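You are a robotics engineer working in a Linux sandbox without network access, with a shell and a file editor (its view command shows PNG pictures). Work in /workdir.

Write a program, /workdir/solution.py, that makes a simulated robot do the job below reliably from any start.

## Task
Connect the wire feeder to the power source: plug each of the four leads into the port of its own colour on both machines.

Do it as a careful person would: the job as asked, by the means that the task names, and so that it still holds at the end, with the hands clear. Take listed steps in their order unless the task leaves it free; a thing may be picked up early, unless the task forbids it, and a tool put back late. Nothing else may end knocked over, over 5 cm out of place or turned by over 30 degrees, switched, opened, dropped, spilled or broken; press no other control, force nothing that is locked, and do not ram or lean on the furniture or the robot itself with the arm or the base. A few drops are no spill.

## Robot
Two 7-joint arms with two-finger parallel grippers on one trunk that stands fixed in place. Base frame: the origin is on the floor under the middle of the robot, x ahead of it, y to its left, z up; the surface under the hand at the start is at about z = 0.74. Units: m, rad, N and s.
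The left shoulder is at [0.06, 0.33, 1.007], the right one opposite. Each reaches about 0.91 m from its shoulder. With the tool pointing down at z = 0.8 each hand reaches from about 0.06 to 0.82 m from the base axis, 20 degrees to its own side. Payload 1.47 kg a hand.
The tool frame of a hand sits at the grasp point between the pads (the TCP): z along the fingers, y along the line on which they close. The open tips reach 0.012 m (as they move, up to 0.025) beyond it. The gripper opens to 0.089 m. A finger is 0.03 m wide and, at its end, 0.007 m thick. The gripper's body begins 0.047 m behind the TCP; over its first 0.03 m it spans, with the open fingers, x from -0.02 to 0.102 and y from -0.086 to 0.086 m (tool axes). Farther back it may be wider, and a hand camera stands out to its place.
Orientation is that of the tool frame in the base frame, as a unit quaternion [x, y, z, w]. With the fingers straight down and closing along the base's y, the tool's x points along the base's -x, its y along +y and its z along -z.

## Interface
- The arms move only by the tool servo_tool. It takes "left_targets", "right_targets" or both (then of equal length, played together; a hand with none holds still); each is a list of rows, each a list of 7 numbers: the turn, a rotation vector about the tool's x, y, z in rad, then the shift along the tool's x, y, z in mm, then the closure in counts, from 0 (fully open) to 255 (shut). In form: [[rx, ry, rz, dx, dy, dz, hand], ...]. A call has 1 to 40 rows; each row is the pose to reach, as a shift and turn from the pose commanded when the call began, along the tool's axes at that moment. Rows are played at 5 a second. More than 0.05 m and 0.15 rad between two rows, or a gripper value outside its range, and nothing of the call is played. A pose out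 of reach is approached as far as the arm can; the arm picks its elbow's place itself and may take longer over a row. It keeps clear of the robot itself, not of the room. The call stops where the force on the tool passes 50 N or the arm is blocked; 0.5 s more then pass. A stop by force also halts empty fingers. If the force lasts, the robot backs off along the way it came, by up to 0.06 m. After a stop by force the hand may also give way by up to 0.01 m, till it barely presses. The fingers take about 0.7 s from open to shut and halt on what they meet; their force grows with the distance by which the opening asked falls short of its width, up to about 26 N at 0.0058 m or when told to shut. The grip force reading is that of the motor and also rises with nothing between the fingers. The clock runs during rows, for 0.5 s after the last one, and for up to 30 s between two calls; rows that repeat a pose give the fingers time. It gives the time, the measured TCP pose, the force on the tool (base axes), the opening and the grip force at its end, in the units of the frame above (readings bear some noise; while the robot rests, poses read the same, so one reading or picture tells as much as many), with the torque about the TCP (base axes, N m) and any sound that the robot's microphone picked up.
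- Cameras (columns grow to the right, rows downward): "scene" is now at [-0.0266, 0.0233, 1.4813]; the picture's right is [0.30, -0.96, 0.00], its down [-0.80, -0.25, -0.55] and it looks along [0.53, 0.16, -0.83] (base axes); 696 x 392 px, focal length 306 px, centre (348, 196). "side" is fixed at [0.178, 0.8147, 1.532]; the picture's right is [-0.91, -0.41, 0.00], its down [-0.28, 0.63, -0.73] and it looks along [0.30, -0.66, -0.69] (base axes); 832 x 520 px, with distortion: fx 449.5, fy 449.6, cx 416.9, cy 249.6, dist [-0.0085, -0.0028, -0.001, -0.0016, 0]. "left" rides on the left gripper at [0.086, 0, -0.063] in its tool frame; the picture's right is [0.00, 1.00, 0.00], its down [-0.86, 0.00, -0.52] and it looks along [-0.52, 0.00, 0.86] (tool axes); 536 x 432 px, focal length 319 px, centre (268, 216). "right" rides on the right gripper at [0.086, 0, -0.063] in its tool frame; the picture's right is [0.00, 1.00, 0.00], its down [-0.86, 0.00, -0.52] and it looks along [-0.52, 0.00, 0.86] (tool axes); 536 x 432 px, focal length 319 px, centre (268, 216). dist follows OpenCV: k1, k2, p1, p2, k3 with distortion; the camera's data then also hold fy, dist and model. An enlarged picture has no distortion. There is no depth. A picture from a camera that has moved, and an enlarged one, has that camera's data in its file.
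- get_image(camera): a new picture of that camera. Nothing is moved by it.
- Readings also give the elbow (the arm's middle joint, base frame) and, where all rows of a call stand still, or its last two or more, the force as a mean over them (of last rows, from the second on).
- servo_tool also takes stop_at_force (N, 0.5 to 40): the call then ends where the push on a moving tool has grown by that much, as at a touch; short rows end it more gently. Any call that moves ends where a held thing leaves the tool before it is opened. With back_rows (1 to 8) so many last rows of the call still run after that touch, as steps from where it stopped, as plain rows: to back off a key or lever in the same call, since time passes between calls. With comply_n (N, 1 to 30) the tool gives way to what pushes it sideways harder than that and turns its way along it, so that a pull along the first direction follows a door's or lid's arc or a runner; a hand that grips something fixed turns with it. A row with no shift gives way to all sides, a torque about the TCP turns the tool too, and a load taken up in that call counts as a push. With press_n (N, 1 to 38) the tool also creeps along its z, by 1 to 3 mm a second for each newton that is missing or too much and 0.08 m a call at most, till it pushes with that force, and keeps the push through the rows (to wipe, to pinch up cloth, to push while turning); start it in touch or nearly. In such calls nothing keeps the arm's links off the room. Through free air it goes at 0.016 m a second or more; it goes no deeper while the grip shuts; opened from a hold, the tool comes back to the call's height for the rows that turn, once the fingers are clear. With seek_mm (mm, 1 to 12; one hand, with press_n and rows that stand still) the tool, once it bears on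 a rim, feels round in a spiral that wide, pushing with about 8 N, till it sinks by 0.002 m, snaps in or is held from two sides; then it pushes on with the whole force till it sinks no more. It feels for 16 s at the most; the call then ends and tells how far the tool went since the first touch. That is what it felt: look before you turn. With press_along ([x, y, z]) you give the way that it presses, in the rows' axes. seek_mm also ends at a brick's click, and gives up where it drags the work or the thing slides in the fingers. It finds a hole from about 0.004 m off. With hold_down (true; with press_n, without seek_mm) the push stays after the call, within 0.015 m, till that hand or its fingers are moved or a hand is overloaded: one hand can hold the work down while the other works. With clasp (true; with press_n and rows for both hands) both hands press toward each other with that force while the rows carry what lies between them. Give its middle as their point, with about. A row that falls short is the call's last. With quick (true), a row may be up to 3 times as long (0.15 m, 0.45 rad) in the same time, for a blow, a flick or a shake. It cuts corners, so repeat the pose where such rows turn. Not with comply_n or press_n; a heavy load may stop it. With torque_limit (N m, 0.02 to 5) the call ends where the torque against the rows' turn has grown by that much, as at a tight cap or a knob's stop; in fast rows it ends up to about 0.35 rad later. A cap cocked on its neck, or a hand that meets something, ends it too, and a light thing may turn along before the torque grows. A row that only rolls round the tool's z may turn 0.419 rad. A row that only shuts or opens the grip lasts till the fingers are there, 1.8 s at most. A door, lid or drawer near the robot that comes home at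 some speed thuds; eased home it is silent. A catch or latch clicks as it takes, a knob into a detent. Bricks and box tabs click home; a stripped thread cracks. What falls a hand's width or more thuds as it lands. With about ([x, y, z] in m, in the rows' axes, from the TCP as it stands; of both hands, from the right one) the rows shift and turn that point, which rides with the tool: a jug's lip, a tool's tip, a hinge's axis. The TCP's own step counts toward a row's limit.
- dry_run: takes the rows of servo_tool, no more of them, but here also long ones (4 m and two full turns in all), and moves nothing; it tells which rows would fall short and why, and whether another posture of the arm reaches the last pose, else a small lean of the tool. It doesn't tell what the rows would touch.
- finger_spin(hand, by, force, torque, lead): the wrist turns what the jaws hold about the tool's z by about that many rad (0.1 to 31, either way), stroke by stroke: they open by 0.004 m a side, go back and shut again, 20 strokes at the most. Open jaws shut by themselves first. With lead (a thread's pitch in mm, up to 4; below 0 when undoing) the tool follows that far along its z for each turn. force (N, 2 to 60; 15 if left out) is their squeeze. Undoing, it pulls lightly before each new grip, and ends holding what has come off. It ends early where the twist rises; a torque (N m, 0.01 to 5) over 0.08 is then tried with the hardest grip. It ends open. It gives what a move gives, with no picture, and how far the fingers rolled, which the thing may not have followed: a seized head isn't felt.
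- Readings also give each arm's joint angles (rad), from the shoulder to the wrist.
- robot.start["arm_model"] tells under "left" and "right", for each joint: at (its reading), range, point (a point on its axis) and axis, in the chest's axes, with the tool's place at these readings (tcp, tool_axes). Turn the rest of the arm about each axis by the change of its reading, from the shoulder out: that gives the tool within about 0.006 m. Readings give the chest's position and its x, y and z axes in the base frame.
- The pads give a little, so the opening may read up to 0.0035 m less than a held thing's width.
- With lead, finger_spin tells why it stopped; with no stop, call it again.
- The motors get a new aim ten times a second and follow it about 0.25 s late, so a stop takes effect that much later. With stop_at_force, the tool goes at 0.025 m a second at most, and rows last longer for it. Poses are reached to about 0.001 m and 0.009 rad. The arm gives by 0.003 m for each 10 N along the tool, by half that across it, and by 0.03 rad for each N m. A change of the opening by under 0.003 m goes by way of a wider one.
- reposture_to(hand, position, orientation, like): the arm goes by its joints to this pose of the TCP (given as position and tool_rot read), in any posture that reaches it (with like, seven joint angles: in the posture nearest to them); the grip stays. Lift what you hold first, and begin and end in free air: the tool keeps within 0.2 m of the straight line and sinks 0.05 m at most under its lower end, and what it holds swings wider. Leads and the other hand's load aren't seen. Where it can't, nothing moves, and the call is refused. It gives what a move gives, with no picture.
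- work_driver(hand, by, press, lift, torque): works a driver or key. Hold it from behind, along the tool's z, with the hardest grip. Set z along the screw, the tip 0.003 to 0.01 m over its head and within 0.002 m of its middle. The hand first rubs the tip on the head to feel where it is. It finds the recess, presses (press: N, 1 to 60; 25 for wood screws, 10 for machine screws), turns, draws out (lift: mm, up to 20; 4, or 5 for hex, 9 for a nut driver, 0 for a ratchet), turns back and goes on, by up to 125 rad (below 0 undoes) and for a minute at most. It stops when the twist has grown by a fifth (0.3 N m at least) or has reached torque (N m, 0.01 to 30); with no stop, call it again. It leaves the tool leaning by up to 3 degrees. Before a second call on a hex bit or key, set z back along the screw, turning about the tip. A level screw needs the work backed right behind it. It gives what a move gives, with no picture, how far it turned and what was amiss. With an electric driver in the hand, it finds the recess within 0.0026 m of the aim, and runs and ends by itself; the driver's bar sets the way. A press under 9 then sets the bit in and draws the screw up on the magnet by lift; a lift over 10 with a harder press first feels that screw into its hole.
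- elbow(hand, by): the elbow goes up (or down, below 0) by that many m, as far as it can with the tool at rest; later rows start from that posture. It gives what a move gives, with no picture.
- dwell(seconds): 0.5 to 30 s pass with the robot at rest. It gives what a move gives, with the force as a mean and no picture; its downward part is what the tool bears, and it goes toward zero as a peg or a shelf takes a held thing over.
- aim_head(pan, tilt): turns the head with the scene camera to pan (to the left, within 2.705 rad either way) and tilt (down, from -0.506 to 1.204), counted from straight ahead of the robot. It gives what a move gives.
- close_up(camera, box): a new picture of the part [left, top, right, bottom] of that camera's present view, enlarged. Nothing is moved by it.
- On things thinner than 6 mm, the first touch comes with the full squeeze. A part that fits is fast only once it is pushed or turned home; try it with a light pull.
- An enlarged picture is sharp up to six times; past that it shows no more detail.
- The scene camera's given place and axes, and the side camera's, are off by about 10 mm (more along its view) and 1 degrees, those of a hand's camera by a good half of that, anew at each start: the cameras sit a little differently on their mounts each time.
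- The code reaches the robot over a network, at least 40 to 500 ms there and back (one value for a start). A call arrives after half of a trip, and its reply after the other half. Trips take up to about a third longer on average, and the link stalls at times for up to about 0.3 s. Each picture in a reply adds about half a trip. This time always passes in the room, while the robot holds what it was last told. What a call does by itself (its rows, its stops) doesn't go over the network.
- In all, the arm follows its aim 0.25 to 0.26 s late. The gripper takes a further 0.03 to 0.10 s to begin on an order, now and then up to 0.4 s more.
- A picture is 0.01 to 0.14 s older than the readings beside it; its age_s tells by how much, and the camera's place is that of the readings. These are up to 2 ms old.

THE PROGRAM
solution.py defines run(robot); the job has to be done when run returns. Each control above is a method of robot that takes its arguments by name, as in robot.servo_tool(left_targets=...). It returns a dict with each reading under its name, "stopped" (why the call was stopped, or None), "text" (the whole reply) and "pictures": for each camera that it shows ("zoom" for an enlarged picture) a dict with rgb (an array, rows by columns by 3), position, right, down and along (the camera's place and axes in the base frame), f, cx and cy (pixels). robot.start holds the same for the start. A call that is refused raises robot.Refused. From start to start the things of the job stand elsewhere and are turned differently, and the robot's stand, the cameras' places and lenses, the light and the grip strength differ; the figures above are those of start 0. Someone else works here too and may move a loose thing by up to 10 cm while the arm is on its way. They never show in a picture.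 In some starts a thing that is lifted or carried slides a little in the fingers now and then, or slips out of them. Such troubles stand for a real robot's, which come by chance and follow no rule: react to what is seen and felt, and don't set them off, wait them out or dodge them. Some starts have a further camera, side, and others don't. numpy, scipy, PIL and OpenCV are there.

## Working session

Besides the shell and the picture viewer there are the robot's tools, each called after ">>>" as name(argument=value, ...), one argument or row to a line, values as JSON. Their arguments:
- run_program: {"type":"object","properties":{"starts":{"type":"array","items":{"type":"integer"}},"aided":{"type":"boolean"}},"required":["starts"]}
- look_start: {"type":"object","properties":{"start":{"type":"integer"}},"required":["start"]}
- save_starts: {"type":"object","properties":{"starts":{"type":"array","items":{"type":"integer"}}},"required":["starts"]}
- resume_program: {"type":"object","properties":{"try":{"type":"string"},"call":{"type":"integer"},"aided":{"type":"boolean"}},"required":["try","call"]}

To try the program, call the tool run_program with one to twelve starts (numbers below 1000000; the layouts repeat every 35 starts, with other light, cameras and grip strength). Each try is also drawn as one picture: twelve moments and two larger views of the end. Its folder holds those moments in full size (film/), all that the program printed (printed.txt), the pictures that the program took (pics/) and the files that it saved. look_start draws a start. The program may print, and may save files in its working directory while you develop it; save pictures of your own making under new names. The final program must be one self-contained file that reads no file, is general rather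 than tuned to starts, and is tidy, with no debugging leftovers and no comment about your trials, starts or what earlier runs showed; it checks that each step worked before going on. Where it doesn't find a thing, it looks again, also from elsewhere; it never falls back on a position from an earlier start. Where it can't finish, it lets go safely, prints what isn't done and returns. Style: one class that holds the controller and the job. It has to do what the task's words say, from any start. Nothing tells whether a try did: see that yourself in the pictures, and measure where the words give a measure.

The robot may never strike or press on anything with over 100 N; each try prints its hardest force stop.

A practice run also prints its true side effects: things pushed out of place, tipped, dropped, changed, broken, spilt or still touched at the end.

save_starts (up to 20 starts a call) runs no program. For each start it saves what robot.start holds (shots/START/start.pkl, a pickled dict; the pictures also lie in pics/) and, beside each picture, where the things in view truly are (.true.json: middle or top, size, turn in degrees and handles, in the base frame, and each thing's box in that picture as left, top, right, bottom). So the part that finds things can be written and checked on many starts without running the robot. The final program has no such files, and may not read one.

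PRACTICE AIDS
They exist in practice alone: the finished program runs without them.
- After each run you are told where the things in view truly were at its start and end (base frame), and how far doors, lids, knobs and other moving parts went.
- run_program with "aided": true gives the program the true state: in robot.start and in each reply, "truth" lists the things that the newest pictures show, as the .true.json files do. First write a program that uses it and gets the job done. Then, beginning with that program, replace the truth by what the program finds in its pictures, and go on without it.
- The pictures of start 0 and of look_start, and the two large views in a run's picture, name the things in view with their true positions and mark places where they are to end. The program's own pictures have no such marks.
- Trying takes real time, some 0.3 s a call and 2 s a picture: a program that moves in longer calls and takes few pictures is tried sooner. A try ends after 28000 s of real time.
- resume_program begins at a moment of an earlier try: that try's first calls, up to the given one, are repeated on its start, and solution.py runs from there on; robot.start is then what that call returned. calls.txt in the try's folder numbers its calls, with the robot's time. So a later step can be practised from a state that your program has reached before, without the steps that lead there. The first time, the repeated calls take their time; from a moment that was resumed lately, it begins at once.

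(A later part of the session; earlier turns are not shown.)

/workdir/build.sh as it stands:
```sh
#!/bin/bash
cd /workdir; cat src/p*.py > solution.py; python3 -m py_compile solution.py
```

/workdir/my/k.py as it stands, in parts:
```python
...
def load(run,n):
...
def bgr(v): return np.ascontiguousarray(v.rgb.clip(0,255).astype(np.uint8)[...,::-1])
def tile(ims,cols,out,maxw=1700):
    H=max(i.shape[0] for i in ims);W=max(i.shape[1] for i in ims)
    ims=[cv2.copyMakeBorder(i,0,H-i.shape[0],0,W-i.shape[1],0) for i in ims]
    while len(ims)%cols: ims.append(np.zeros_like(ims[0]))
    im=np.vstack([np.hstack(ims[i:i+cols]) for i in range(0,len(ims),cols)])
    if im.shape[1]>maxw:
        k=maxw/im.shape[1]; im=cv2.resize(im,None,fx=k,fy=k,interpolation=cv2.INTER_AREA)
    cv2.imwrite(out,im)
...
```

```bash
cd /workdir && grep -h EXP runs/011_*/log.txt | cut -d' ' -f3- | sort -s -k1,1 | tr -s ' '
```

```text
S0 red left touch 4.2 depth 14.2 ['snap'] F [-0.2 -0.2 -0.4] dz 0.7 rot 0.042 t 6.5 stop True after [0.4, -0.4, 1.0] True
S0 red right touch 3.9 depth 15.2 ['snap'] F [-0.3 -0.8 -0.7] dz -0.4 rot 0.056 t 5.9 stop True after [0.2, -0.2, -0.3] True slide -0.5 dlean -0.05
S0 black left touch 1.5 depth 14.3 ['snap'] F [ 0. -1.3 -0.6] dz 0.9 rot 0.060 t 5.7 stop True after [0.6, -0.6, -0.6] True slide -0.3 dlean -0.08
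S0 black right touch 4.2 depth 14.8 ['snap'] F [ 0.2 0.2 -1.7] dz -0.3 rot 0.059 t 5.6 stop True after [0.8, 0.0, 0.6] True
S0 blue right touch 3.7 depth 14.6 ['snap'] F [-1.2 -1. -1.2] dz 0.2 rot 0.047 t 6.8 stop True after [1.2, 0.6, 0.5] True slide -0.0 dlean 0.00
S0 blue left touch 4.6 depth 15.0 ['snap'] F [ 0.4 -1.6 -2.9] dz -0.7 rot 0.044 t 6.7 stop True after [-1.1, -1.0, 0.2] True slide -1.0 dlean -0.03
S0 yellow right touch 2.3 depth 14.9 ['snap'] F [-0.5 -0.1 -1.1] dz -0.0 rot 0.061 t 5.6 stop True after [0.2, -0.2, -0.4] True
S0 yellow left touch 4.2 depth 14.1 ['snap'] F [-0.2 0. -0.2] dz 0.3 rot 0.057 t 6.4 stop True after [0.4, 0.4, 0.6] True slide -0.2 dlean -0.02
S0 blue left touch 3.2 depth 14.2 ['snap'] F [-1.2 0.5 -0.8] dz -0.3 rot 0.038 t 5.8 stop True after [0.5, -1.7, -0.3] True
S0 blue right touch 4.2 depth 14.6 ['snap'] F [-0.2 1. -0.8] dz 0.0 rot 0.074 t 7.0 stop True after [0.7, 0.1, 0.0] True slide -0.9 dlean -0.04
S0 black left touch 2.3 depth 14.4 ['snap'] F [0.4 0.9 0.1] dz 0.7 rot 0.028 t 5.6 stop True after [0.2, 0.2, -1.2] True slide -0.4 dlean -0.02
S0 black right touch 2.1 depth 14.7 ['snap'] F [ 0.4 0.1 -1.1] dz 0.4 rot 0.036 t 5.6 stop True after [0.2, -0.9, 0.7] True
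S0 yellow left touch 3.7 depth 14.0 ['snap'] F [-0.2 -0.8 -0.8] dz 0.3 rot 0.045 t 5.9 stop True after [0.2, -0.5, -0.8] True slide 0.1 dlean -0.02
S0 yellow right touch 3.8 depth 14.4 ['snap'] F [-0.1 -0.3 0.3] dz 0.5 rot 0.053 t 6.5 stop True after [0.8, 0.5, 0.5] True slide -0.1 dlean -0.03
S0 red left touch 3.2 depth 14.3 ['snap'] F [ 0.4 1. -0.2] dz 0.3 rot 0.056 t 6.0 stop True after [1.3, 1.0, 0.3] True
S0 blue left touch 4.0 depth 14.2 ['snap'] F [ 0.3 0.1 -0.7] dz -0.3 rot 0.033 t 5.9 stop True after [-0.1, -0.2, 0.5] True slide -0.1 dlean 0.03
S0 red right touch -1.7 depth 1.9 [] F [-9.3 3.3 4.2] dz -0.9 rot 0.084 t 20.1 stop False after [-1.7, 3.5, 0.5] False slide -0.3 dlean -0.04
S0 yellow right touch 2.8 depth 14.0 ['snap'] F [ 0.2 -0.5 -1. ] dz 1.3 rot 0.052 t 6.0 stop True after [1.2, -0.3, 0.4] True
S0 red right touch -2.4 depth 0.9 [] F [-8.3 6.1 4.2] dz 0.6 rot 0.093 t 21.0 stop False after [-2.9, 6.1, -0.1] False slide -0.7 dlean 0.03
S1 red left touch 1.9 depth 15.0 ['snap'] F [-18.1 -3.5 4.6] dz -0.4 rot 0.059 t 5.9 stop False after [-1.6, -1.4, -0.8] False slide -0.7 dlean -0.04
S1 red right touch 4.8 depth 15.0 ['snap'] F [-19.9 3.1 0.7] dz -0.0 rot 0.064 t 6.3 stop False after [-0.8, 0.6, 0.0] True
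S1 black left touch 1.9 depth 14.3 ['snap'] F [-21.4 -4.6 2.2] dz 1.3 rot 0.056 t 6.0 stop False after [-3.6, -0.6, -2.7] False slide 0.2 dlean 0.02
S1 black right touch 4.2 depth 14.8 ['snap'] F [-18.3 3.1 -0.8] dz 0.5 rot 0.048 t 6.2 stop False after [-1.3, -0.3, -1.0] True slide -0.6 dlean -0.03
S1 blue right touch 3.2 depth 14.8 ['snap'] F [-19.2 2.3 0.6] dz -0.4 rot 0.030 t 6.0 stop False after [-1.2, -0.6, -0.9] True
S1 blue left touch 4.2 depth 14.5 ['snap'] F [-17. -4.9 2.9] dz 0.3 rot 0.065 t 6.2 stop False after [-3.0, -1.6, -1.4] False slide 0.0 dlean 0.02
S1 yellow right touch 4.8 depth 16.4 ['snap'] F [-18.8 1.2 2. ] dz -0.1 rot 0.075 t 6.4 stop False after [-0.1, 0.2, 0.0] True slide -1.8 dlean -0.03
S1 yellow left touch 3.8 depth 14.3 ['snap'] F [-20.8 -3.8 1.7] dz -0.9 rot 0.037 t 6.2 stop False after [-0.4, 0.1, 0.4] True
S1 blue left touch 2.0 depth 14.4 ['snap'] F [-20.4 -0.3 4. ] dz -0.9 rot 0.061 t 6.0 stop False after [-1.0, -0.3, -0.8] True slide -0.2 dlean -0.04
S1 blue right touch 3.7 depth 14.3 ['snap'] F [-19.2 0.6 2.3] dz 1.1 rot 0.062 t 6.3 stop False after [-0.3, 2.0, -2.9] True
S1 black left touch 4.0 depth 14.3 ['snap'] F [-19.7 0.6 1.1] dz 0.5 rot 0.028 t 6.4 stop False after [-0.5, -3.4, -4.0] True slide 0.3 dlean 0.03
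S1 black right touch 4.4 depth 14.8 ['snap'] F [-18.1 1.2 0.3] dz 0.8 rot 0.049 t 6.2 stop False after [-0.7, 0.1, -0.8] True slide -0.0 dlean -0.06
S1 yellow left touch 1.9 depth 14.4 ['snap'] F [-19.8 -0.4 2.3] dz 0.2 rot 0.054 t 6.1 stop False after [-2.8, -1.5, -1.9] False
S1 yellow right touch 4.1 depth 14.7 ['snap'] F [-20.9 -0.1 1.4] dz 0.6 rot 0.050 t 6.2 stop False after [-1.3, -0.1, 0.3] True slide -0.0 dlean -0.02
S1 red left touch 2.6 depth 11.4 [] F [-18.3 -0.9 2.9] dz -1.2 rot 0.072 t 6.0 stop False after [0.5, -0.4, 0.3] True slide -0.4 dlean 0.00
S1 blue left touch 3.8 depth 14.1 ['snap'] F [-20.2 1.2 1.6] dz -0.3 rot 0.033 t 6.3 stop False after [-0.6, -1.5, -1.6] True
S1 red right touch -3.4 depth 2.0 [] F [-20. 3.9 2.8] dz -0.7 rot 0.073 t 6.4 stop False after [-3.7, 4.8, 0.2] True slide -0.4 dlean -0.02
S1 yellow right touch 0.5 depth 14.1 ['snap'] F [-19.3 -0.2 2.3] dz 0.6 rot 0.064 t 5.8 stop False after [0.6, -0.2, -0.5] True slide -0.1 dlean 0.00
S1 red right touch -2.4 depth 0.5 [] F [-19.7 2. 2. ] dz 0.8 rot 0.083 t 7.3 stop False after [-2.5, 3.4, -0.8] True slide -0.1 dlean -0.10
S2 red left touch -4.0 depth 14.7 ['snap'] F [ 0.2 -0.6 -0.4] dz 0.9 rot 0.058 t 4.3 stop True after [0.2, -0.4, -1.0] True slide -0.6 dlean -0.06
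S2 red right touch -3.7 depth 15.1 ['snap'] F [ 0.5 0. -1.5] dz -0.1 rot 0.067 t 5.8 stop True after [0.0, -0.5, 0.7] True slide -0.1 dlean -0.06
S2 black left touch -3.9 depth 14.5 ['snap'] F [-0.6 0.1 -2.1] dz 0.8 rot 0.033 t 3.8 stop True after [1.0, -0.2, 0.1] True
S2 black right touch -5.2 depth 14.5 ['snap'] F [-0.3 0.9 -1.1] dz 0.3 rot 0.056 t 3.6 stop True after [0.5, 0.1, -0.7] True slide 0.3 dlean -0.04
S2 blue right touch -3.4 depth 16.3 ['snap'] F [-0.7 1.4 -0.9] dz 0.6 rot 0.148 t 5.1 stop True after [0.4, -0.2, -0.2] True slide -2.3 dlean -0.12
S2 blue left touch -3.6 depth 14.6 ['snap'] F [-0.3 -0.7 -0.1] dz 0.5 rot 0.048 t 4.0 stop True after [-0.8, -0.5, -0.1] True
S2 yellow right touch -3.6 depth 14.8 ['snap'] F [-0.6 -0.3 0. ] dz 0.6 rot 0.070 t 3.8 stop True after [-0.2, 0.5, -0.2] True slide 0.1 dlean -0.03
S2 yellow left touch -3.9 depth 15.2 ['snap'] F [ 0.1 -0.6 -1. ] dz 1.2 rot 0.133 t 5.2 stop True after [0.8, 1.2, 0.4] True slide -1.3 dlean -0.10
S2 blue left touch -3.6 depth 14.6 ['snap'] F [-0.5 -0.5 -1.2] dz -0.5 rot 0.049 t 3.8 stop True after [0.6, -0.3, 0.5] True slide -0.5 dlean -0.01
S2 blue right touch -4.1 depth 14.3 ['snap'] F [ 0.5 1.1 -1.7] dz 0.2 rot 0.046 t 3.7 stop True after [0.0, 0.1, 0.4] True slide -0.0 dlean -0.03
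S2 black left touch -3.4 depth 14.5 ['snap'] F [-0.8 -0.2 -0.9] dz 0.5 rot 0.025 t 3.1 stop True after [1.0, -0.8, -0.4] True
S2 black right touch -3.3 depth 14.5 ['snap'] F [-0.2 -0.7 -0.8] dz 0.0 rot 0.044 t 3.7 stop True after [0.4, -0.9, 0.9] True slide -0.1 dlean -0.04
S2 yellow left touch -3.7 depth 14.3 ['snap'] F [-1.1 0.1 0. ] dz 1.0 rot 0.078 t 4.6 stop True after [-0.3, -0.9, -0.6] True slide -0.4 dlean -0.07
S2 yellow right touch -4.0 depth 14.4 ['snap'] F [-0.2 -0.4 -0.3] dz 0.1 rot 0.054 t 3.6 stop True after [0.1, 0.3, 0.1] True
S2 red left touch -3.7 depth 14.3 ['snap'] F [-1.1 -1.1 0.8] dz -0.0 rot 0.052 t 3.8 stop True after [0.5, -0.4, 0.0] True slide 0.1 dlean -0.01
S2 blue left touch -3.6 depth 14.8 ['snap'] F [-0.5 -0.6 -0.1] dz -0.6 rot 0.037 t 3.8 stop True after [0.2, -0.1, 0.5] True slide -0.6 dlean 0.02
S2 red right touch -7.0 depth 1.4 [] F [-1.8 3.7 0.1] dz -0.6 rot 0.062 t 3.2 stop True after [-0.8, 2.8, 0.4] False slide -0.1 dlean -0.03
S2 yellow right touch -4.0 depth 14.1 ['snap'] F [-0.5 -0.9 -0.9] dz 1.4 rot 0.068 t 4.3 stop True after [0.4, 0.0, -0.5] True slide 0.1 dlean 0.00
S2 red right touch -8.1 depth 0.3 [] F [-7.8 -0.5 -0.1] dz -1.1 rot 0.153 t 14.1 stop False after [-2.0, 1.7, -0.5] False slide 0.3 dlean -0.05
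```

View /workdir/runs/011_start9/film.png

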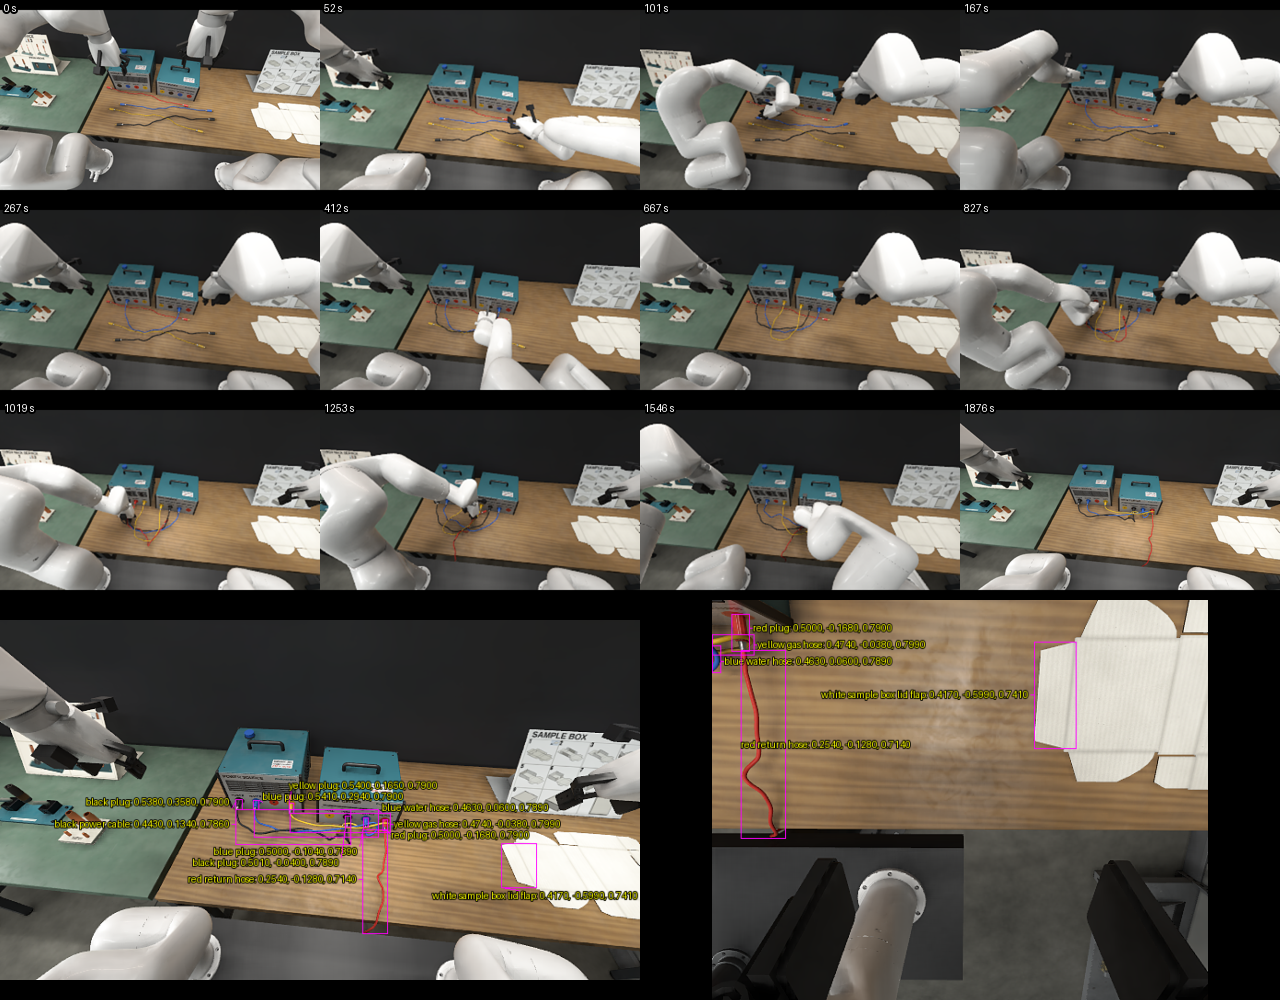

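```bash
cd /workdir && rm src/p9a_exp.py; python3 my/ev.py 011_start9 | cut -c1-260; grep calib runs/011_start9/log.txt | cut -c1-260; grep -h -e "passed its" -e "port seen" runs/011_start9/log.txt | cut -c1-170
```

```text
011_start9
   [66.7] k1 LAY right blue [0.436,-0.284] -89 to [0.436,-0.254] -57 spot [0.436,-0.284] r 0.007 lean 0.0 clutter 0 => not in
   [94.4] k3 deliver left blue POP[130.6] POP[145.9] hold(k9 [0.5, 0.84, 0.2, -0.3, 0.9, 1.0] 0.6000000238418579) hold(k10 [0.5, 0.84, 0.2, -0.3, 1.0, 1.0] 0.6000000238418579) => IN
   [192.7] k19 deliver right blue POP[223.8] POP[244.5] hold(k25 [1.4, 0.8, -0.2, 0.4, 0.2, 0.0] 0.6000000238418579) hold(k26 [1.5, 0.8, -0.2, 0.4, 0.5, 0.0] 0.6100000143051147) => IN
   [288.4] k35 deliver left black POP[325.9] POP[346.8] => IN
   [393.0] k51 deliver right black POP[429.7] POP[447.3] => IN
   rests 4 grasps 0 [489.5] k67 deliver left yellow POP[525.5] POP[544.1] => IN
   [592.0] k83 deliver right yellow POP[627.2] POP[646.6] => IN
   rests 4 grasps 0 rests 4 grasps 0 [700.3] k101 LAY left red [0.562,0.465] 80 to [0.502,0.480] 14 spot [0.562,0.465] r 0.007 lean -0.3 clutter 0 => not in
   [736.1] k103 LAY right red [0.476,-0.047] -78 to [0.401,-0.092] -57 spot [0.434,0.101] r 0.004 lean 0.0 clutter 0 => not in
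   [766.0] k105 deliver left red POP[818.2] => IN
   [863.3] k121 LAY right red [0.454,0.025] 8 to [0.424,0.115] 0 spot [0.341,0.005] r 0.004 lean 0.0 clutter 0 lead not at the spot(k122) => not in
   [874.1] k123 LAY right red [0.453,0.025] 8 to [0.423,0.115] 0 spot [0.340,0.005] r 0.004 lean 0.0 clutter 0 lead not at the spot(k124) => not in
   [884.9] k125 LAY right red [0.454,0.024] 8 to [0.394,-0.080] -43 spot [0.331,0.003] r 0.004 lean 0.0 clutter 0 lead not at the spot(k126) => not in
   [895.4] k127 LAY right red [0.454,0.024] 8 to [0.394,-0.080] -43 spot [0.331,0.004] r 0.004 lean 0.0 clutter 0 lead not at the spot(k128) => not in
   [906.2] k129 LAY right red [0.454,0.025] 8 to [0.394,-0.08] -43 spot [0.331,0.004] r 0.004 lean 0.0 clutter 0 lead not at the spot(k130) => not in
   [917.0] k131 LAY right red [0.454,0.025] 8 to [0.349,-0.034] -57 spot [0.303,0.012] r 0.004 lean 0.0 clutter 0 => not in
   [946.6] k133 LAY right red [0.418,0.025] -19 to [0.388,-0.08] -43 spot [0.247,0.112] r 0.004 lean 0.0 clutter 68 NO GRIP(k134) => not in
   [969.3] k135 LAY right red [0.425,0.023] -18 to [0.350,-0.036] -57 spot [0.285,0.087] r 0.004 lean 0.0 clutter 86 => not in
   [1010.5] k138 LAY left red [0.263,0.103] -170 to [0.293,-0.046] -100 spot [0.406,0.261] r 0.004 lean 0.0 clutter 75 POP[1026.9] => not in
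   [1061.5] k148 deliver left blue POP[1100.2] hold(k152 [0.6, 0.88, 0.1, 0.1, 0.8, -0.0] 0.6200000047683716) hold(k153 [0.2, 0.85, 0.1, 0.1, 1.3, -2.0] 0.6200000047683716) POP[1117.6] hold(k154 [0.7, 0.89, 1.0, -0.3, 0.8, -0.0] 0.6299999952316284) hold(k155 [
   [1191.9] k168 LAY left red [0.185,0.163] -172 to [0.290,0.313] 100 spot [0.240,0.168] r 0.004 lean 0.0 clutter 0 lead not at the spot(k169) => not in
   [1232.7] k174 LAY left red [0.185,0.163] -173 to [0.290,0.313] 100 spot [0.239,0.168] r 0.004 lean 0.0 clutter 0 lead not at the spot(k175) => not in
   [1249.3] k176 LAY left red [0.507,0.03] -49 to [0.417,0.06] -29 spot [0.431,0.101] r 0.004 lean 0.0 clutter 110 NO GRIP(k177) => not in
   [1277.8] k178 LAY left red [0.507,0.031] -46 to [0.447,0.121] -14 spot [0.325,0.106] r 0.004 lean 0.0 clutter 110 => not in
   [1308.4] k180 deliver right red hover(k181 cl27 mv0.0024) hold(k188 [0.6, 0.9, -0.4, 0.2, 0.6, 0.0] 0.5299999713897705) hold(k189 [0.6, 0.89, -0.4, 0.2, 0.6, 0.0] 0.5299999713897705) port seen off [-0.8022, -6.9539, 4.0] => not in
   POP[1409.7] [1491.0] k198 LAY right yellow [0.441,-0.071] -36 to [0.396,-0.116] -43 spot [0.376,-0.064] r 0.003 lean 0.0 clutter 0 => not in
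   [1516.6] k200 deliver right yellow POP[1551.6] hold(k204 [1.2, 0.75, -0.3, 0.1, 0.8, 0.0] 0.5799999833106995) hold(k205 [1.2, 0.77, -0.3, 0.1, 0.5, 2.0] 0.6000000238418579) POP[1568.4] hold(k206 [1.2, 0.77, -0.5, -0.4, 0.7, 2.0] 0.6000000238418579) hold(k20
   [1610.5] k216 deliver right red not seen from hover(k217) => not in
   [1624.2] k218 deliver right red hover(k219 cl25 mv0.0046) FORCE[1644.0] => not in
   [1660.5] k221 LAY right red [0.376,0.038] -43 to [0.331,-0.081] -57 spot [0.341,0.067] r 0.004 lean 0.0 clutter 66 NO GRIP(k222) => not in
   [1682.2] k223 deliver right red hold(k226 [3.9, 1.0, -0.3, 0.6, 4.5, -3.0] 0.49000000953674316) hold(k227 [3.1, 0.95, -0.7, 0.0, 3.7, -6.0] 0.5299999713897705) hold(k228 [2.9, 0.94, -0.7, 0.0, 4.2, -7.0] 0.5299999713897705) hold(k229 [2.7, 0.97, 0.1, 0.4, 3
   ports 96 gap -3.8 6.8 clear 0.1599999964237213 col 0.0 [(5.0, 0.30000001192092896, 0.06, '11'), (5.6, 0.2800000011920929, 0.0, '12'), (-3.8, 0.30000001192092896, 0.01, '14'), (5.4, 0.1899999976158142, 0.0, '15'), (6.7, 0.23999999463558197, 0.0, '16'), (5.1,
[60.1] calib 61 rms px 0.1294 x [-0.0015, -0.0087, 0.0092, 0.0065, 0.007, -0.0075, -0.0045, 0.0025, 0.0021, -0.0057, -0.0028, -0.0077, 0.7398, 0.5556, 0.2718, 0.0001, 0.523, -0.0466, -0.1148] sd [0.0001, 0.0002, 0.0001, 0.0005, 0.0004, 0.0004, 0.0001, 0.0002, 
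[1464.9] calib 55 rms px 0.1245 x [-0.0022, -0.0086, 0.0092, 0.007, 0.0088, -0.0073, -0.0038, 0.0022, 0.0018, -0.0069, -0.0042, -0.0074, 0.7398, 0.5556, 0.2719, 0.0004, 0.5144, -0.0721, -0.017] sd [0.0002, 0.0002, 0.0001, 0.0005, 0.0004, 0.0004, 0.0002, 0.0002
[1393.3] port seen off [-0.8022, -6.9539, 4.0]
[1644.0]    . r [0.404, -0.0359, 0.8568] err 134.7 0.254 F [0.9, 11.1, -1.4] w 0.0068 q [1.1, 0.1, -0.1, 2.5, -1.5, 0.9, 2.5] stops so far: 1, the hardest at 53 N stopped
[1778.0] port seen off [0.0, 0.0, 1.0]
[1799.6] port seen off [0.0, 0.0, 0.0]
[1825.3] port seen off [0.0, 0.0, 1.0]
```

```bash
cd /workdir && ./build.sh; grep -m3 -e errands runs/011_start9/log.txt | cut -c1-300; cd my; python3 - <<'E'
from k import *
last=None
for f in sorted(glob.glob('/workdir/runs/011_start9/k*_*.pkl')):
    n=int(f.split('/')[-1][1:4])
    if n<100 or n>190 or not ('survey' in f or 'port' in f or 'hover' in f): continue
    d=pickle.load(open(f,'rb'))
    T=[t['centre'] for t in d['truth'] if t['name']=='black plug' and t['centre'][1]<0.1]
    if T and (last is None or np.linalg.norm(np.subtract(T[0],last))>0.0015): print(n,d['clock'],T[0]); last=T[0]
ims=[]
for run,n in [('011_start9',1),('011_start9',105),('011_start9',121),('011_start9',178)]:
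    P,d=load(run,n)
    for v in d['views']:
        im=bgr(v)[:300]; cv2.putText(im,f"{run} {n} {d['name']}",(5,290),0,0.55,(0,255,255),1); ims.append(im)
tile(ims,4,'out.png')
E
```

```text
[66.7] errands blue(0.437,-0.284,-89,0.87) blue(0.423,0.316,92,0.90) yellow(0.377,0.379,86,0.86) black(0.272,0.293,96,0.89) red(0.461,-0.125,-99,0.91) black(0.372,-0.294,-88,0.74) yellow(0.283,-0.210,-100,0.66)
[94.4] errands blue(0.426,0.337,91,0.86) black(0.372,-0.294,-89,0.73) yellow(0.377,0.379,85,0.86) black(0.272,0.293,97,0.89) red(0.461,-0.126,-99,0.91) blue(0.436,-0.260,-70,0.84) yellow(0.283,-0.211,-100,0.65)
[192.7] errands blue(0.418,-0.192,-77,0.73) yellow(0.377,0.380,86,0.85) black(0.372,-0.294,-90,0.72) black(0.272,0.293,98,0.89) red(0.460,-0.126,-99,0.91) yellow(0.283,-0.210,-100,0.67)
100 693.1 [0.514, -0.014, 0.79]
190 1474.7 [0.501, -0.04, 0.789]
```

View /workdir/my/out.png

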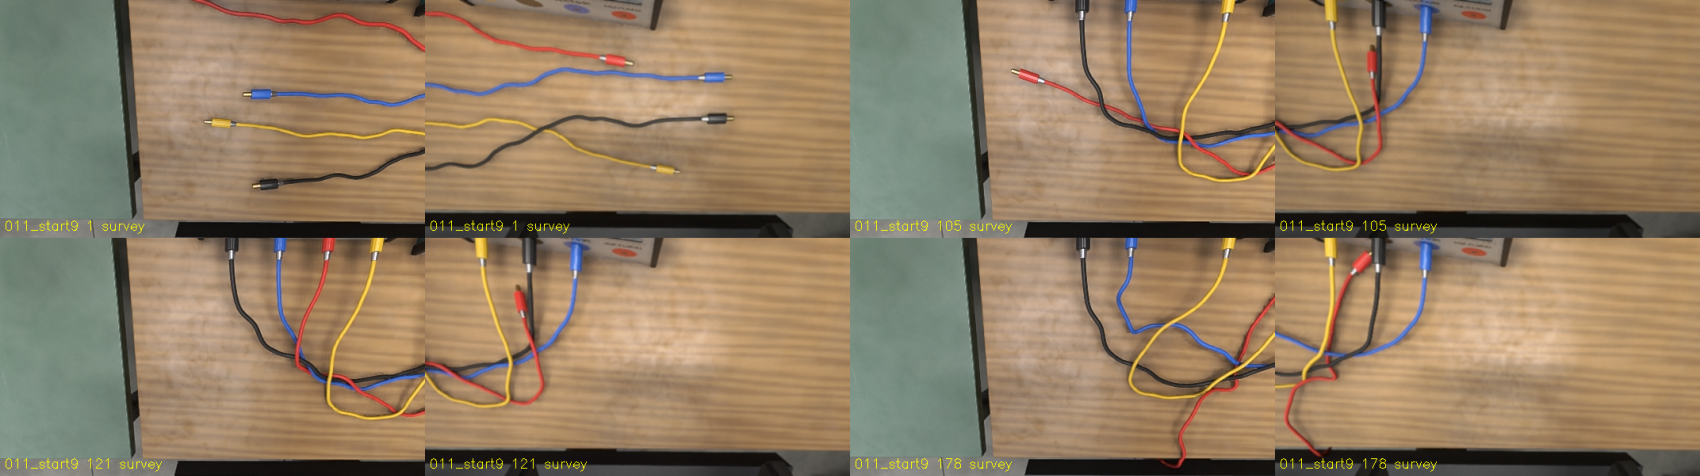

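```bash
cd /workdir && cat build.sh && wc -l src/*.py && cat src/p0*.py src/p1*.py src/p2*.py
```

```text
#!/bin/bash
cd /workdir; cat src/p*.py > solution.py; python3 -m py_compile solution.py
  103 src/p0_head.py
  108 src/p1_ctrl.py
   84 src/p2_cam.py
  204 src/p3_mach.py
   37 src/p4_room.py
  228 src/p5_leads.py
  163 src/p6_plan.py
  284 src/p7_act.py
   70 src/p8_job.py
   44 src/p9_dev.py
 1325 total
"""Plug four leads into the ports of their own colour on two machines."""
import functools
import itertools
import re
from collections import Counter
from types import SimpleNamespace as Record

import cv2
import numpy as np
from scipy import ndimage, optimize
from scipy.spatial import cKDTree
from scipy.spatial.transform import Rotation

HANDS = {"left": 1, "right": -1}
UP = np.array([0.0, 0.0, 1.0])
NOMINAL_TABLE = 0.74
WOOD = np.array([170.0, 138.0, 102.0], np.float32)

# A plug is a ferrule, a barrel and a pin; its place is the middle of its barrel.
COLOURS = ("red", "yellow", "blue", "black")
BARREL_RADIUS = {"red": 0.0075, "yellow": 0.007, "blue": 0.0075, "black": 0.009}
PIN_RADIUS = {"red": 0.0035, "yellow": 0.003, "blue": 0.0035, "black": 0.0045}
CABLE_RADIUS = {"red": 0.004, "yellow": 0.003, "blue": 0.004, "black": 0.0045}
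BARREL_HALF = 0.015
PIN_LENGTH = 0.014
PIN_TIP = BARREL_HALF + PIN_LENGTH
FERRULE_END = BARREL_HALF + 0.01
CABLE_LENGTH = 0.55

# A machine is a box with a row of four port discs on its front panel.
PORT_HEIGHT = 0.05
PORT_PITCH = 0.064
PORT_RADIUS = 0.017
MACHINE_HALF_WIDTH = 0.14
MACHINE_DEPTH = 0.26
MACHINE_HEIGHT = 0.23

# The hand, in tool axes. The heel is the corner of the fingertips that is lowest in a leaning grasp.
CAMERA_PLACE = np.array([0.086, 0.0, -0.063])
CAMERA_TILT = 0.544
HEEL = np.array([-0.015, 0.0, 0.0247])
OPENINGS = (0.0, 0.0056, 0.0118, 0.0188, 0.0257, 0.0371, 0.0536, 0.0718, 0.0887)
CLOSURES = (255, 240, 220, 200, 180, 150, 100, 50, 0)
WIDE = OPENINGS[-1]

# How a plug is taken: leans of the fingers toward the pin, the barrel's length that stays free in
# front of them, and the play between each open pad and the barrel.
LEANS = (0.96, 0.85, 1.06)
FREE_NOSE = 0.0047
PLAY = 0.004

# How it is put in: the leans at which the hand fits before a panel, the gap at which the plug is checked
# once more, the depth from which its pin is surely in the hole, and the widest gap of a seated plug.
PORT_LEANS = (0.83, 1.2)
STAGE_GAP = 0.035
ENTERED = 0.005
SEATED = 0.002

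# Viewpoints for calibration: yaw, lean and roll of the hand, distance, and the panel's angle over the middle.
STATIONS = ((0.15, 0.7, 0.0, 0.38, 0.4), (0.6, 1.0, 0.15, 0.32, 0.35), (0.35, 1.25, -0.2, 0.26, 0.05),
            (0.0, 0.88, 0.0, 0.23, 0.4), (-0.55, 1.05, -0.2, 0.31, 0.2))

# Viewpoints over the table: the cameras' distance from the panels, from the middle, and their height.
SURVEYS = ((0.13, 0.28, 0.44), (0.2, 0.2, 0.42), (0.05, 0.38, 0.46), (0.17, 0.42, 0.5))

# The most rounds of looking and acting that the job may take.
ROUNDS = 45


def unit(vector):
    return vector / np.linalg.norm(vector)


def heading(yaw, rise=0.0):
    """The unit vector with this compass angle and this angle over the horizontal."""
    return np.array([np.cos(yaw) * np.cos(rise), np.sin(yaw) * np.cos(rise), np.sin(rise)])


def wrap(angle):
    return (angle + np.pi) % (2 * np.pi) - np.pi


def hand_axes(yaw, lean, roll=0.0):
    """Tool axes with the camera toward yaw, the fingers leaning that way, rolled about that way."""
    return Rotation.from_euler("ZXY", [yaw, roll, -lean]).as_matrix() @ np.diag([1.0, -1.0, -1.0])


class LeadPlugger:
    """The controller of both arms, and the job that it does."""

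    def __init__(self, robot):
        self.robot = robot
        self.readings = robot.start
        self.aim = {hand: self.pose(hand) for hand in HANDS}
        self.opening = {hand: WIDE for hand in HANDS}
        self.mount = {camera: np.zeros(6) for camera in ("scene", *HANDS)}
        self.gains = {camera: np.ones(3, np.float32) for camera in self.mount}
        self.table = NOMINAL_TABLE
        self.table_outline = np.zeros((0, 2))
        self.machines = []
        self.sounds = []
        self.measured = False

    # ---------------------------------------------------------------- controller

    def pose(self, hand):
        """The measured place and axes of a tool."""
        return (np.array(self.readings[hand + "_position"], float),
                Rotation.from_quat(self.readings[hand + "_tool_rot"]).as_matrix())

    def take(self, reply):
        """Keep the readings of a reply, and the snaps and pops of plugs going in and out."""
        self.readings = reply
        self.sounds += re.findall("snap|pop", " ".join(re.findall("^heard.*", reply["text"], re.MULTILINE)))

    @staticmethod
    def apart(first, second):
        """The distance and the angle between two poses."""
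        return np.linalg.norm(first[0] - second[0]), Rotation.from_matrix(first[1].T @ second[1]).magnitude()

    def subdivide(self, path, step, turn):
        """Poses at most a step and a turn apart along a path, without its first one."""
        poses = []
        for begin, end in zip(path, path[1:]):
            distance, angle = self.apart(begin, end)
            count = max(1, int(np.ceil(max(distance / step, angle / turn))))
            swing = Rotation.from_matrix(begin[1].T @ end[1]).as_rotvec()
            for part in np.arange(1, count + 1) / count:
                poses.append((begin[0] + part * (end[0] - begin[0]),
                              begin[1] @ Rotation.from_rotvec(part * swing).as_matrix()))
        return poses

    def rows(self, hand, poses):
        place, axes = self.aim[hand]
        closure = int(round(np.interp(self.opening[hand], OPENINGS, CLOSURES)))
        return {hand + "_targets": [[*Rotation.from_matrix(axes.T @ turn).as_rotvec().tolist(),
                                     *(1000 * axes.T @ (goal - place)).tolist(), closure]
                                    for goal, turn in poses]}

    def move(self, hand, *path, step=0.04, turn=0.13, rest=1, **options):
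        """Take a tool through the poses of a path. Tells whether it came to the end."""
        poses = self.subdivide([self.aim[hand], *path], step, turn)
        poses += poses[-1:] * rest
        for first in range(0, len(poses), 40):
            part = poses[first:first + 40]
            self.take(self.robot.servo_tool(**self.rows(hand, part), **options))
            measured = self.pose(hand)
            self.trace(hand, part[-1], options)  # DEV
            if self.readings["stopped"] or "press_n" in options:
                if "row's line" in self.readings["text"]:
                    line = self.subdivide([self.aim[hand], *part], 0.0003, 0.01)
                    measured = min(line, key=lambda pose: np.dot(self.apart(pose, measured), (1.0, 0.05)))
                self.aim[hand] = measured
                return False
            self.aim[hand] = part[-1]
        return True

    def reaches(self, hand, *path):
        """Whether the arm can follow a path from where it is."""
        poses = self.subdivide([self.aim[hand], *path], 0.2, 0.5)
        try:
            text = self.robot.dry_run(**self.rows(hand, poses))["text"]
            if "every row is in reach" not in text: self.log('  dry', hand, len(poses), text[:260].replace('\n', ' | '))  # DEV
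            return "every row is in reach" in text
        except self.robot.Refused:
            return False

    def set_opening(self, hand, width):
        """Open or shut the fingers on the spot. Gives the opening that they came to."""
        self.opening[hand] = width
        self.move(hand, self.aim[hand], rest=2)
        return self.readings[hand + "_grip_width"]

    def reposture(self, hand, pose):
        """Go to a pose in free air by the joints, with the elbow upright and the wrist in mid-range."""
        try:
            self.take(self.robot.reposture_to(
                hand=hand, position=pose[0].tolist(), like=[0.0, -0.4, 0.0, 1.9, 0.0, 1.4, 0.0],
                orientation=Rotation.from_matrix(pose[1]).as_quat().tolist()))
        except self.robot.Refused:
            return False
        arrived = self.apart(pose, self.pose(hand))[0] < 0.005
        self.aim[hand] = pose if arrived else self.pose(hand)
        return arrived

    def settle(self, hand, pose):
        """Take out what is left of the error with which the arm has come to a pose."""
        for _ in range(2):
            error = pose[0] - self.pose(hand)[0]
            if not 0.0006 < np.linalg.norm(error) < 0.006:
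                break
            self.move(hand, (self.aim[hand][0] + error, pose[1]), step=0.001, stop_at_force=6)

    def shifted(self, hand, shift):
        return self.aim[hand][0] + shift, self.aim[hand][1]

    @staticmethod
    def park_pose(hand):
        return np.array([0.33, 0.46 * HANDS[hand], 1.14]), hand_axes(0.0, 0.26)

    def withdraw(self, hand, pose):
        """Raise an empty hand over the machines, open it, and bring it to a pose in an easy posture."""
        if self.aim[hand][0][2] < self.table + MACHINE_HEIGHT + 0.06:
            self.move(hand, self.shifted(hand, (self.table + MACHINE_HEIGHT + 0.08 - self.aim[hand][0][2]) * UP), rest=0)
        self.opening[hand] = WIDE
        if not self.reposture(hand, pose):
            self.log('reposture refused', hand, self.readings[hand + '_joint angles'])  # DEV
            self.move(hand, pose)
            self.reposture(hand, pose)
        self.move(hand, pose, rest=2)

    # ------------------------------------------------------------------- cameras

    def view(self, camera, picture):
        view = Record(camera=camera, rgb=np.asarray(picture["rgb"], np.float32), f=picture["f"],
                      centre=np.array([picture["cx"], picture["cy"]]) - 0.5,
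                      place=np.array(picture["position"], float),
                      axes=np.column_stack([picture["right"], picture["down"], picture["along"]]))
        if camera in HANDS:
            view.tool, view.opening = self.pose(camera), self.readings[camera + "_grip_width"]
        self.balance(view)
        return view

    def balance(self, view):
        """Take the camera's colour cast out of a view, judging it by the table's top."""
        pixels = np.dstack(np.meshgrid(*(np.arange(0, size, 6) for size in view.rgb.shape[1::-1])))
        x, y, _ = np.moveaxis(self.cast(view, pixels, self.table), -1, 0)
        rgb = view.rgb[::6, ::6]
        wood = (np.abs(x - 0.47) < 0.2) & (np.abs(y) < 0.45) & self.is_wood(rgb, 2.0) & (rgb[..., 0] > 70)
        if wood.mean() > 0.1:
            gains = WOOD / np.median(rgb[wood], axis=0)
            self.gains[view.camera] = (gains / gains.mean()).astype(np.float32)
        view.rgb = view.rgb * self.gains[view.camera]

    def look(self, camera, box=None):
        """A new view from a camera, of the whole picture or of a box in it."""
        if box is None:
            reply = self.robot.get_image(camera=camera)
        else:
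            reply = self.robot.close_up(camera=camera, box=[int(edge) for edge in box])
        self.truth = reply.get('truth', [])  # DEV
        return self.view(camera, reply["pictures"][camera if box is None else "zoom"])

    def zoom(self, view, points, margin):
        """A new, enlarged view of some points of a view, with a margin in m around them."""
        pixels = self.project(view, np.array(points))
        border = margin * view.f / np.linalg.norm(points[0] - view.place)
        size = np.array(view.rgb.shape[1::-1])
        half = size * min(np.max((np.ptp(pixels, axis=0) / 2 + border) / size), 0.5)
        middle = np.clip((pixels.min(0) + pixels.max(0)) / 2, half, size - half)
        return self.look(view.camera, [*(middle - half), *(middle + half)])

    def eye(self, view):
        """The place and axes of a view's camera, corrected for how it sits on its mount."""
        mount = self.mount[view.camera]
        return view.place + view.axes @ mount[:3], view.axes @ Rotation.from_rotvec(mount[3:]).as_matrix()

    def project(self, view, points):
        place, axes = self.eye(view)
        local = (points - place) @ axes
        return view.centre + view.f * local[..., :2] / np.maximum(local[..., 2:], 1e-3)

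    def cast(self, view, pixels, height):
        """Where the rays of pixels meet a level plane."""
        place, axes = self.eye(view)
        rays = (pixels - view.centre) / view.f @ axes[:, :2].T + axes[:, 2]
        return place + rays * (height - place[2]) / np.minimum(rays[..., 2:], -1e-3)

    def sample(self, view, points, image=None):
        """The picture's values at a grid of points in the room; NaN outside the picture."""
        pixels = np.clip(self.project(view, points), -1e4, 1e4).astype(np.float32)
        return cv2.remap(view.rgb if image is None else image, pixels[..., 0], pixels[..., 1],
                         cv2.INTER_LINEAR, borderValue=(np.nan,) * 4)

    @staticmethod
    def chroma(rgb):
        """The logarithms of red over green and of green over blue."""
        red, green, blue = np.moveaxis(np.log(rgb + 8.0), -1, 0)
        return red - green, green - blue

    def is_wood(self, rgb, leeway):
        (warm, sunny), (wood_warm, wood_sunny) = self.chroma(rgb), self.chroma(WOOD)
        return (np.abs(warm - wood_warm) < 0.11 * leeway) & (np.abs(sunny - wood_sunny) < 0.17 * leeway)

    def tint(self, rgb, colour):
        """From 0 to 1, how clearly pixels are red, yellow or blue, whatever their brightness."""
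        warm, sunny = self.chroma(rgb)
        if colour == "red":
            excess = warm - 0.3 * np.maximum(sunny, 0) - 0.48
        elif colour == "yellow":
            excess = np.minimum(sunny - np.maximum(warm, 0.15) - 0.42, 0.65 - warm)
        else:
            excess = np.minimum(-sunny - 0.2, 0.05 - warm)
        return np.clip(0.5 + excess / 0.4, 0, 1)
```

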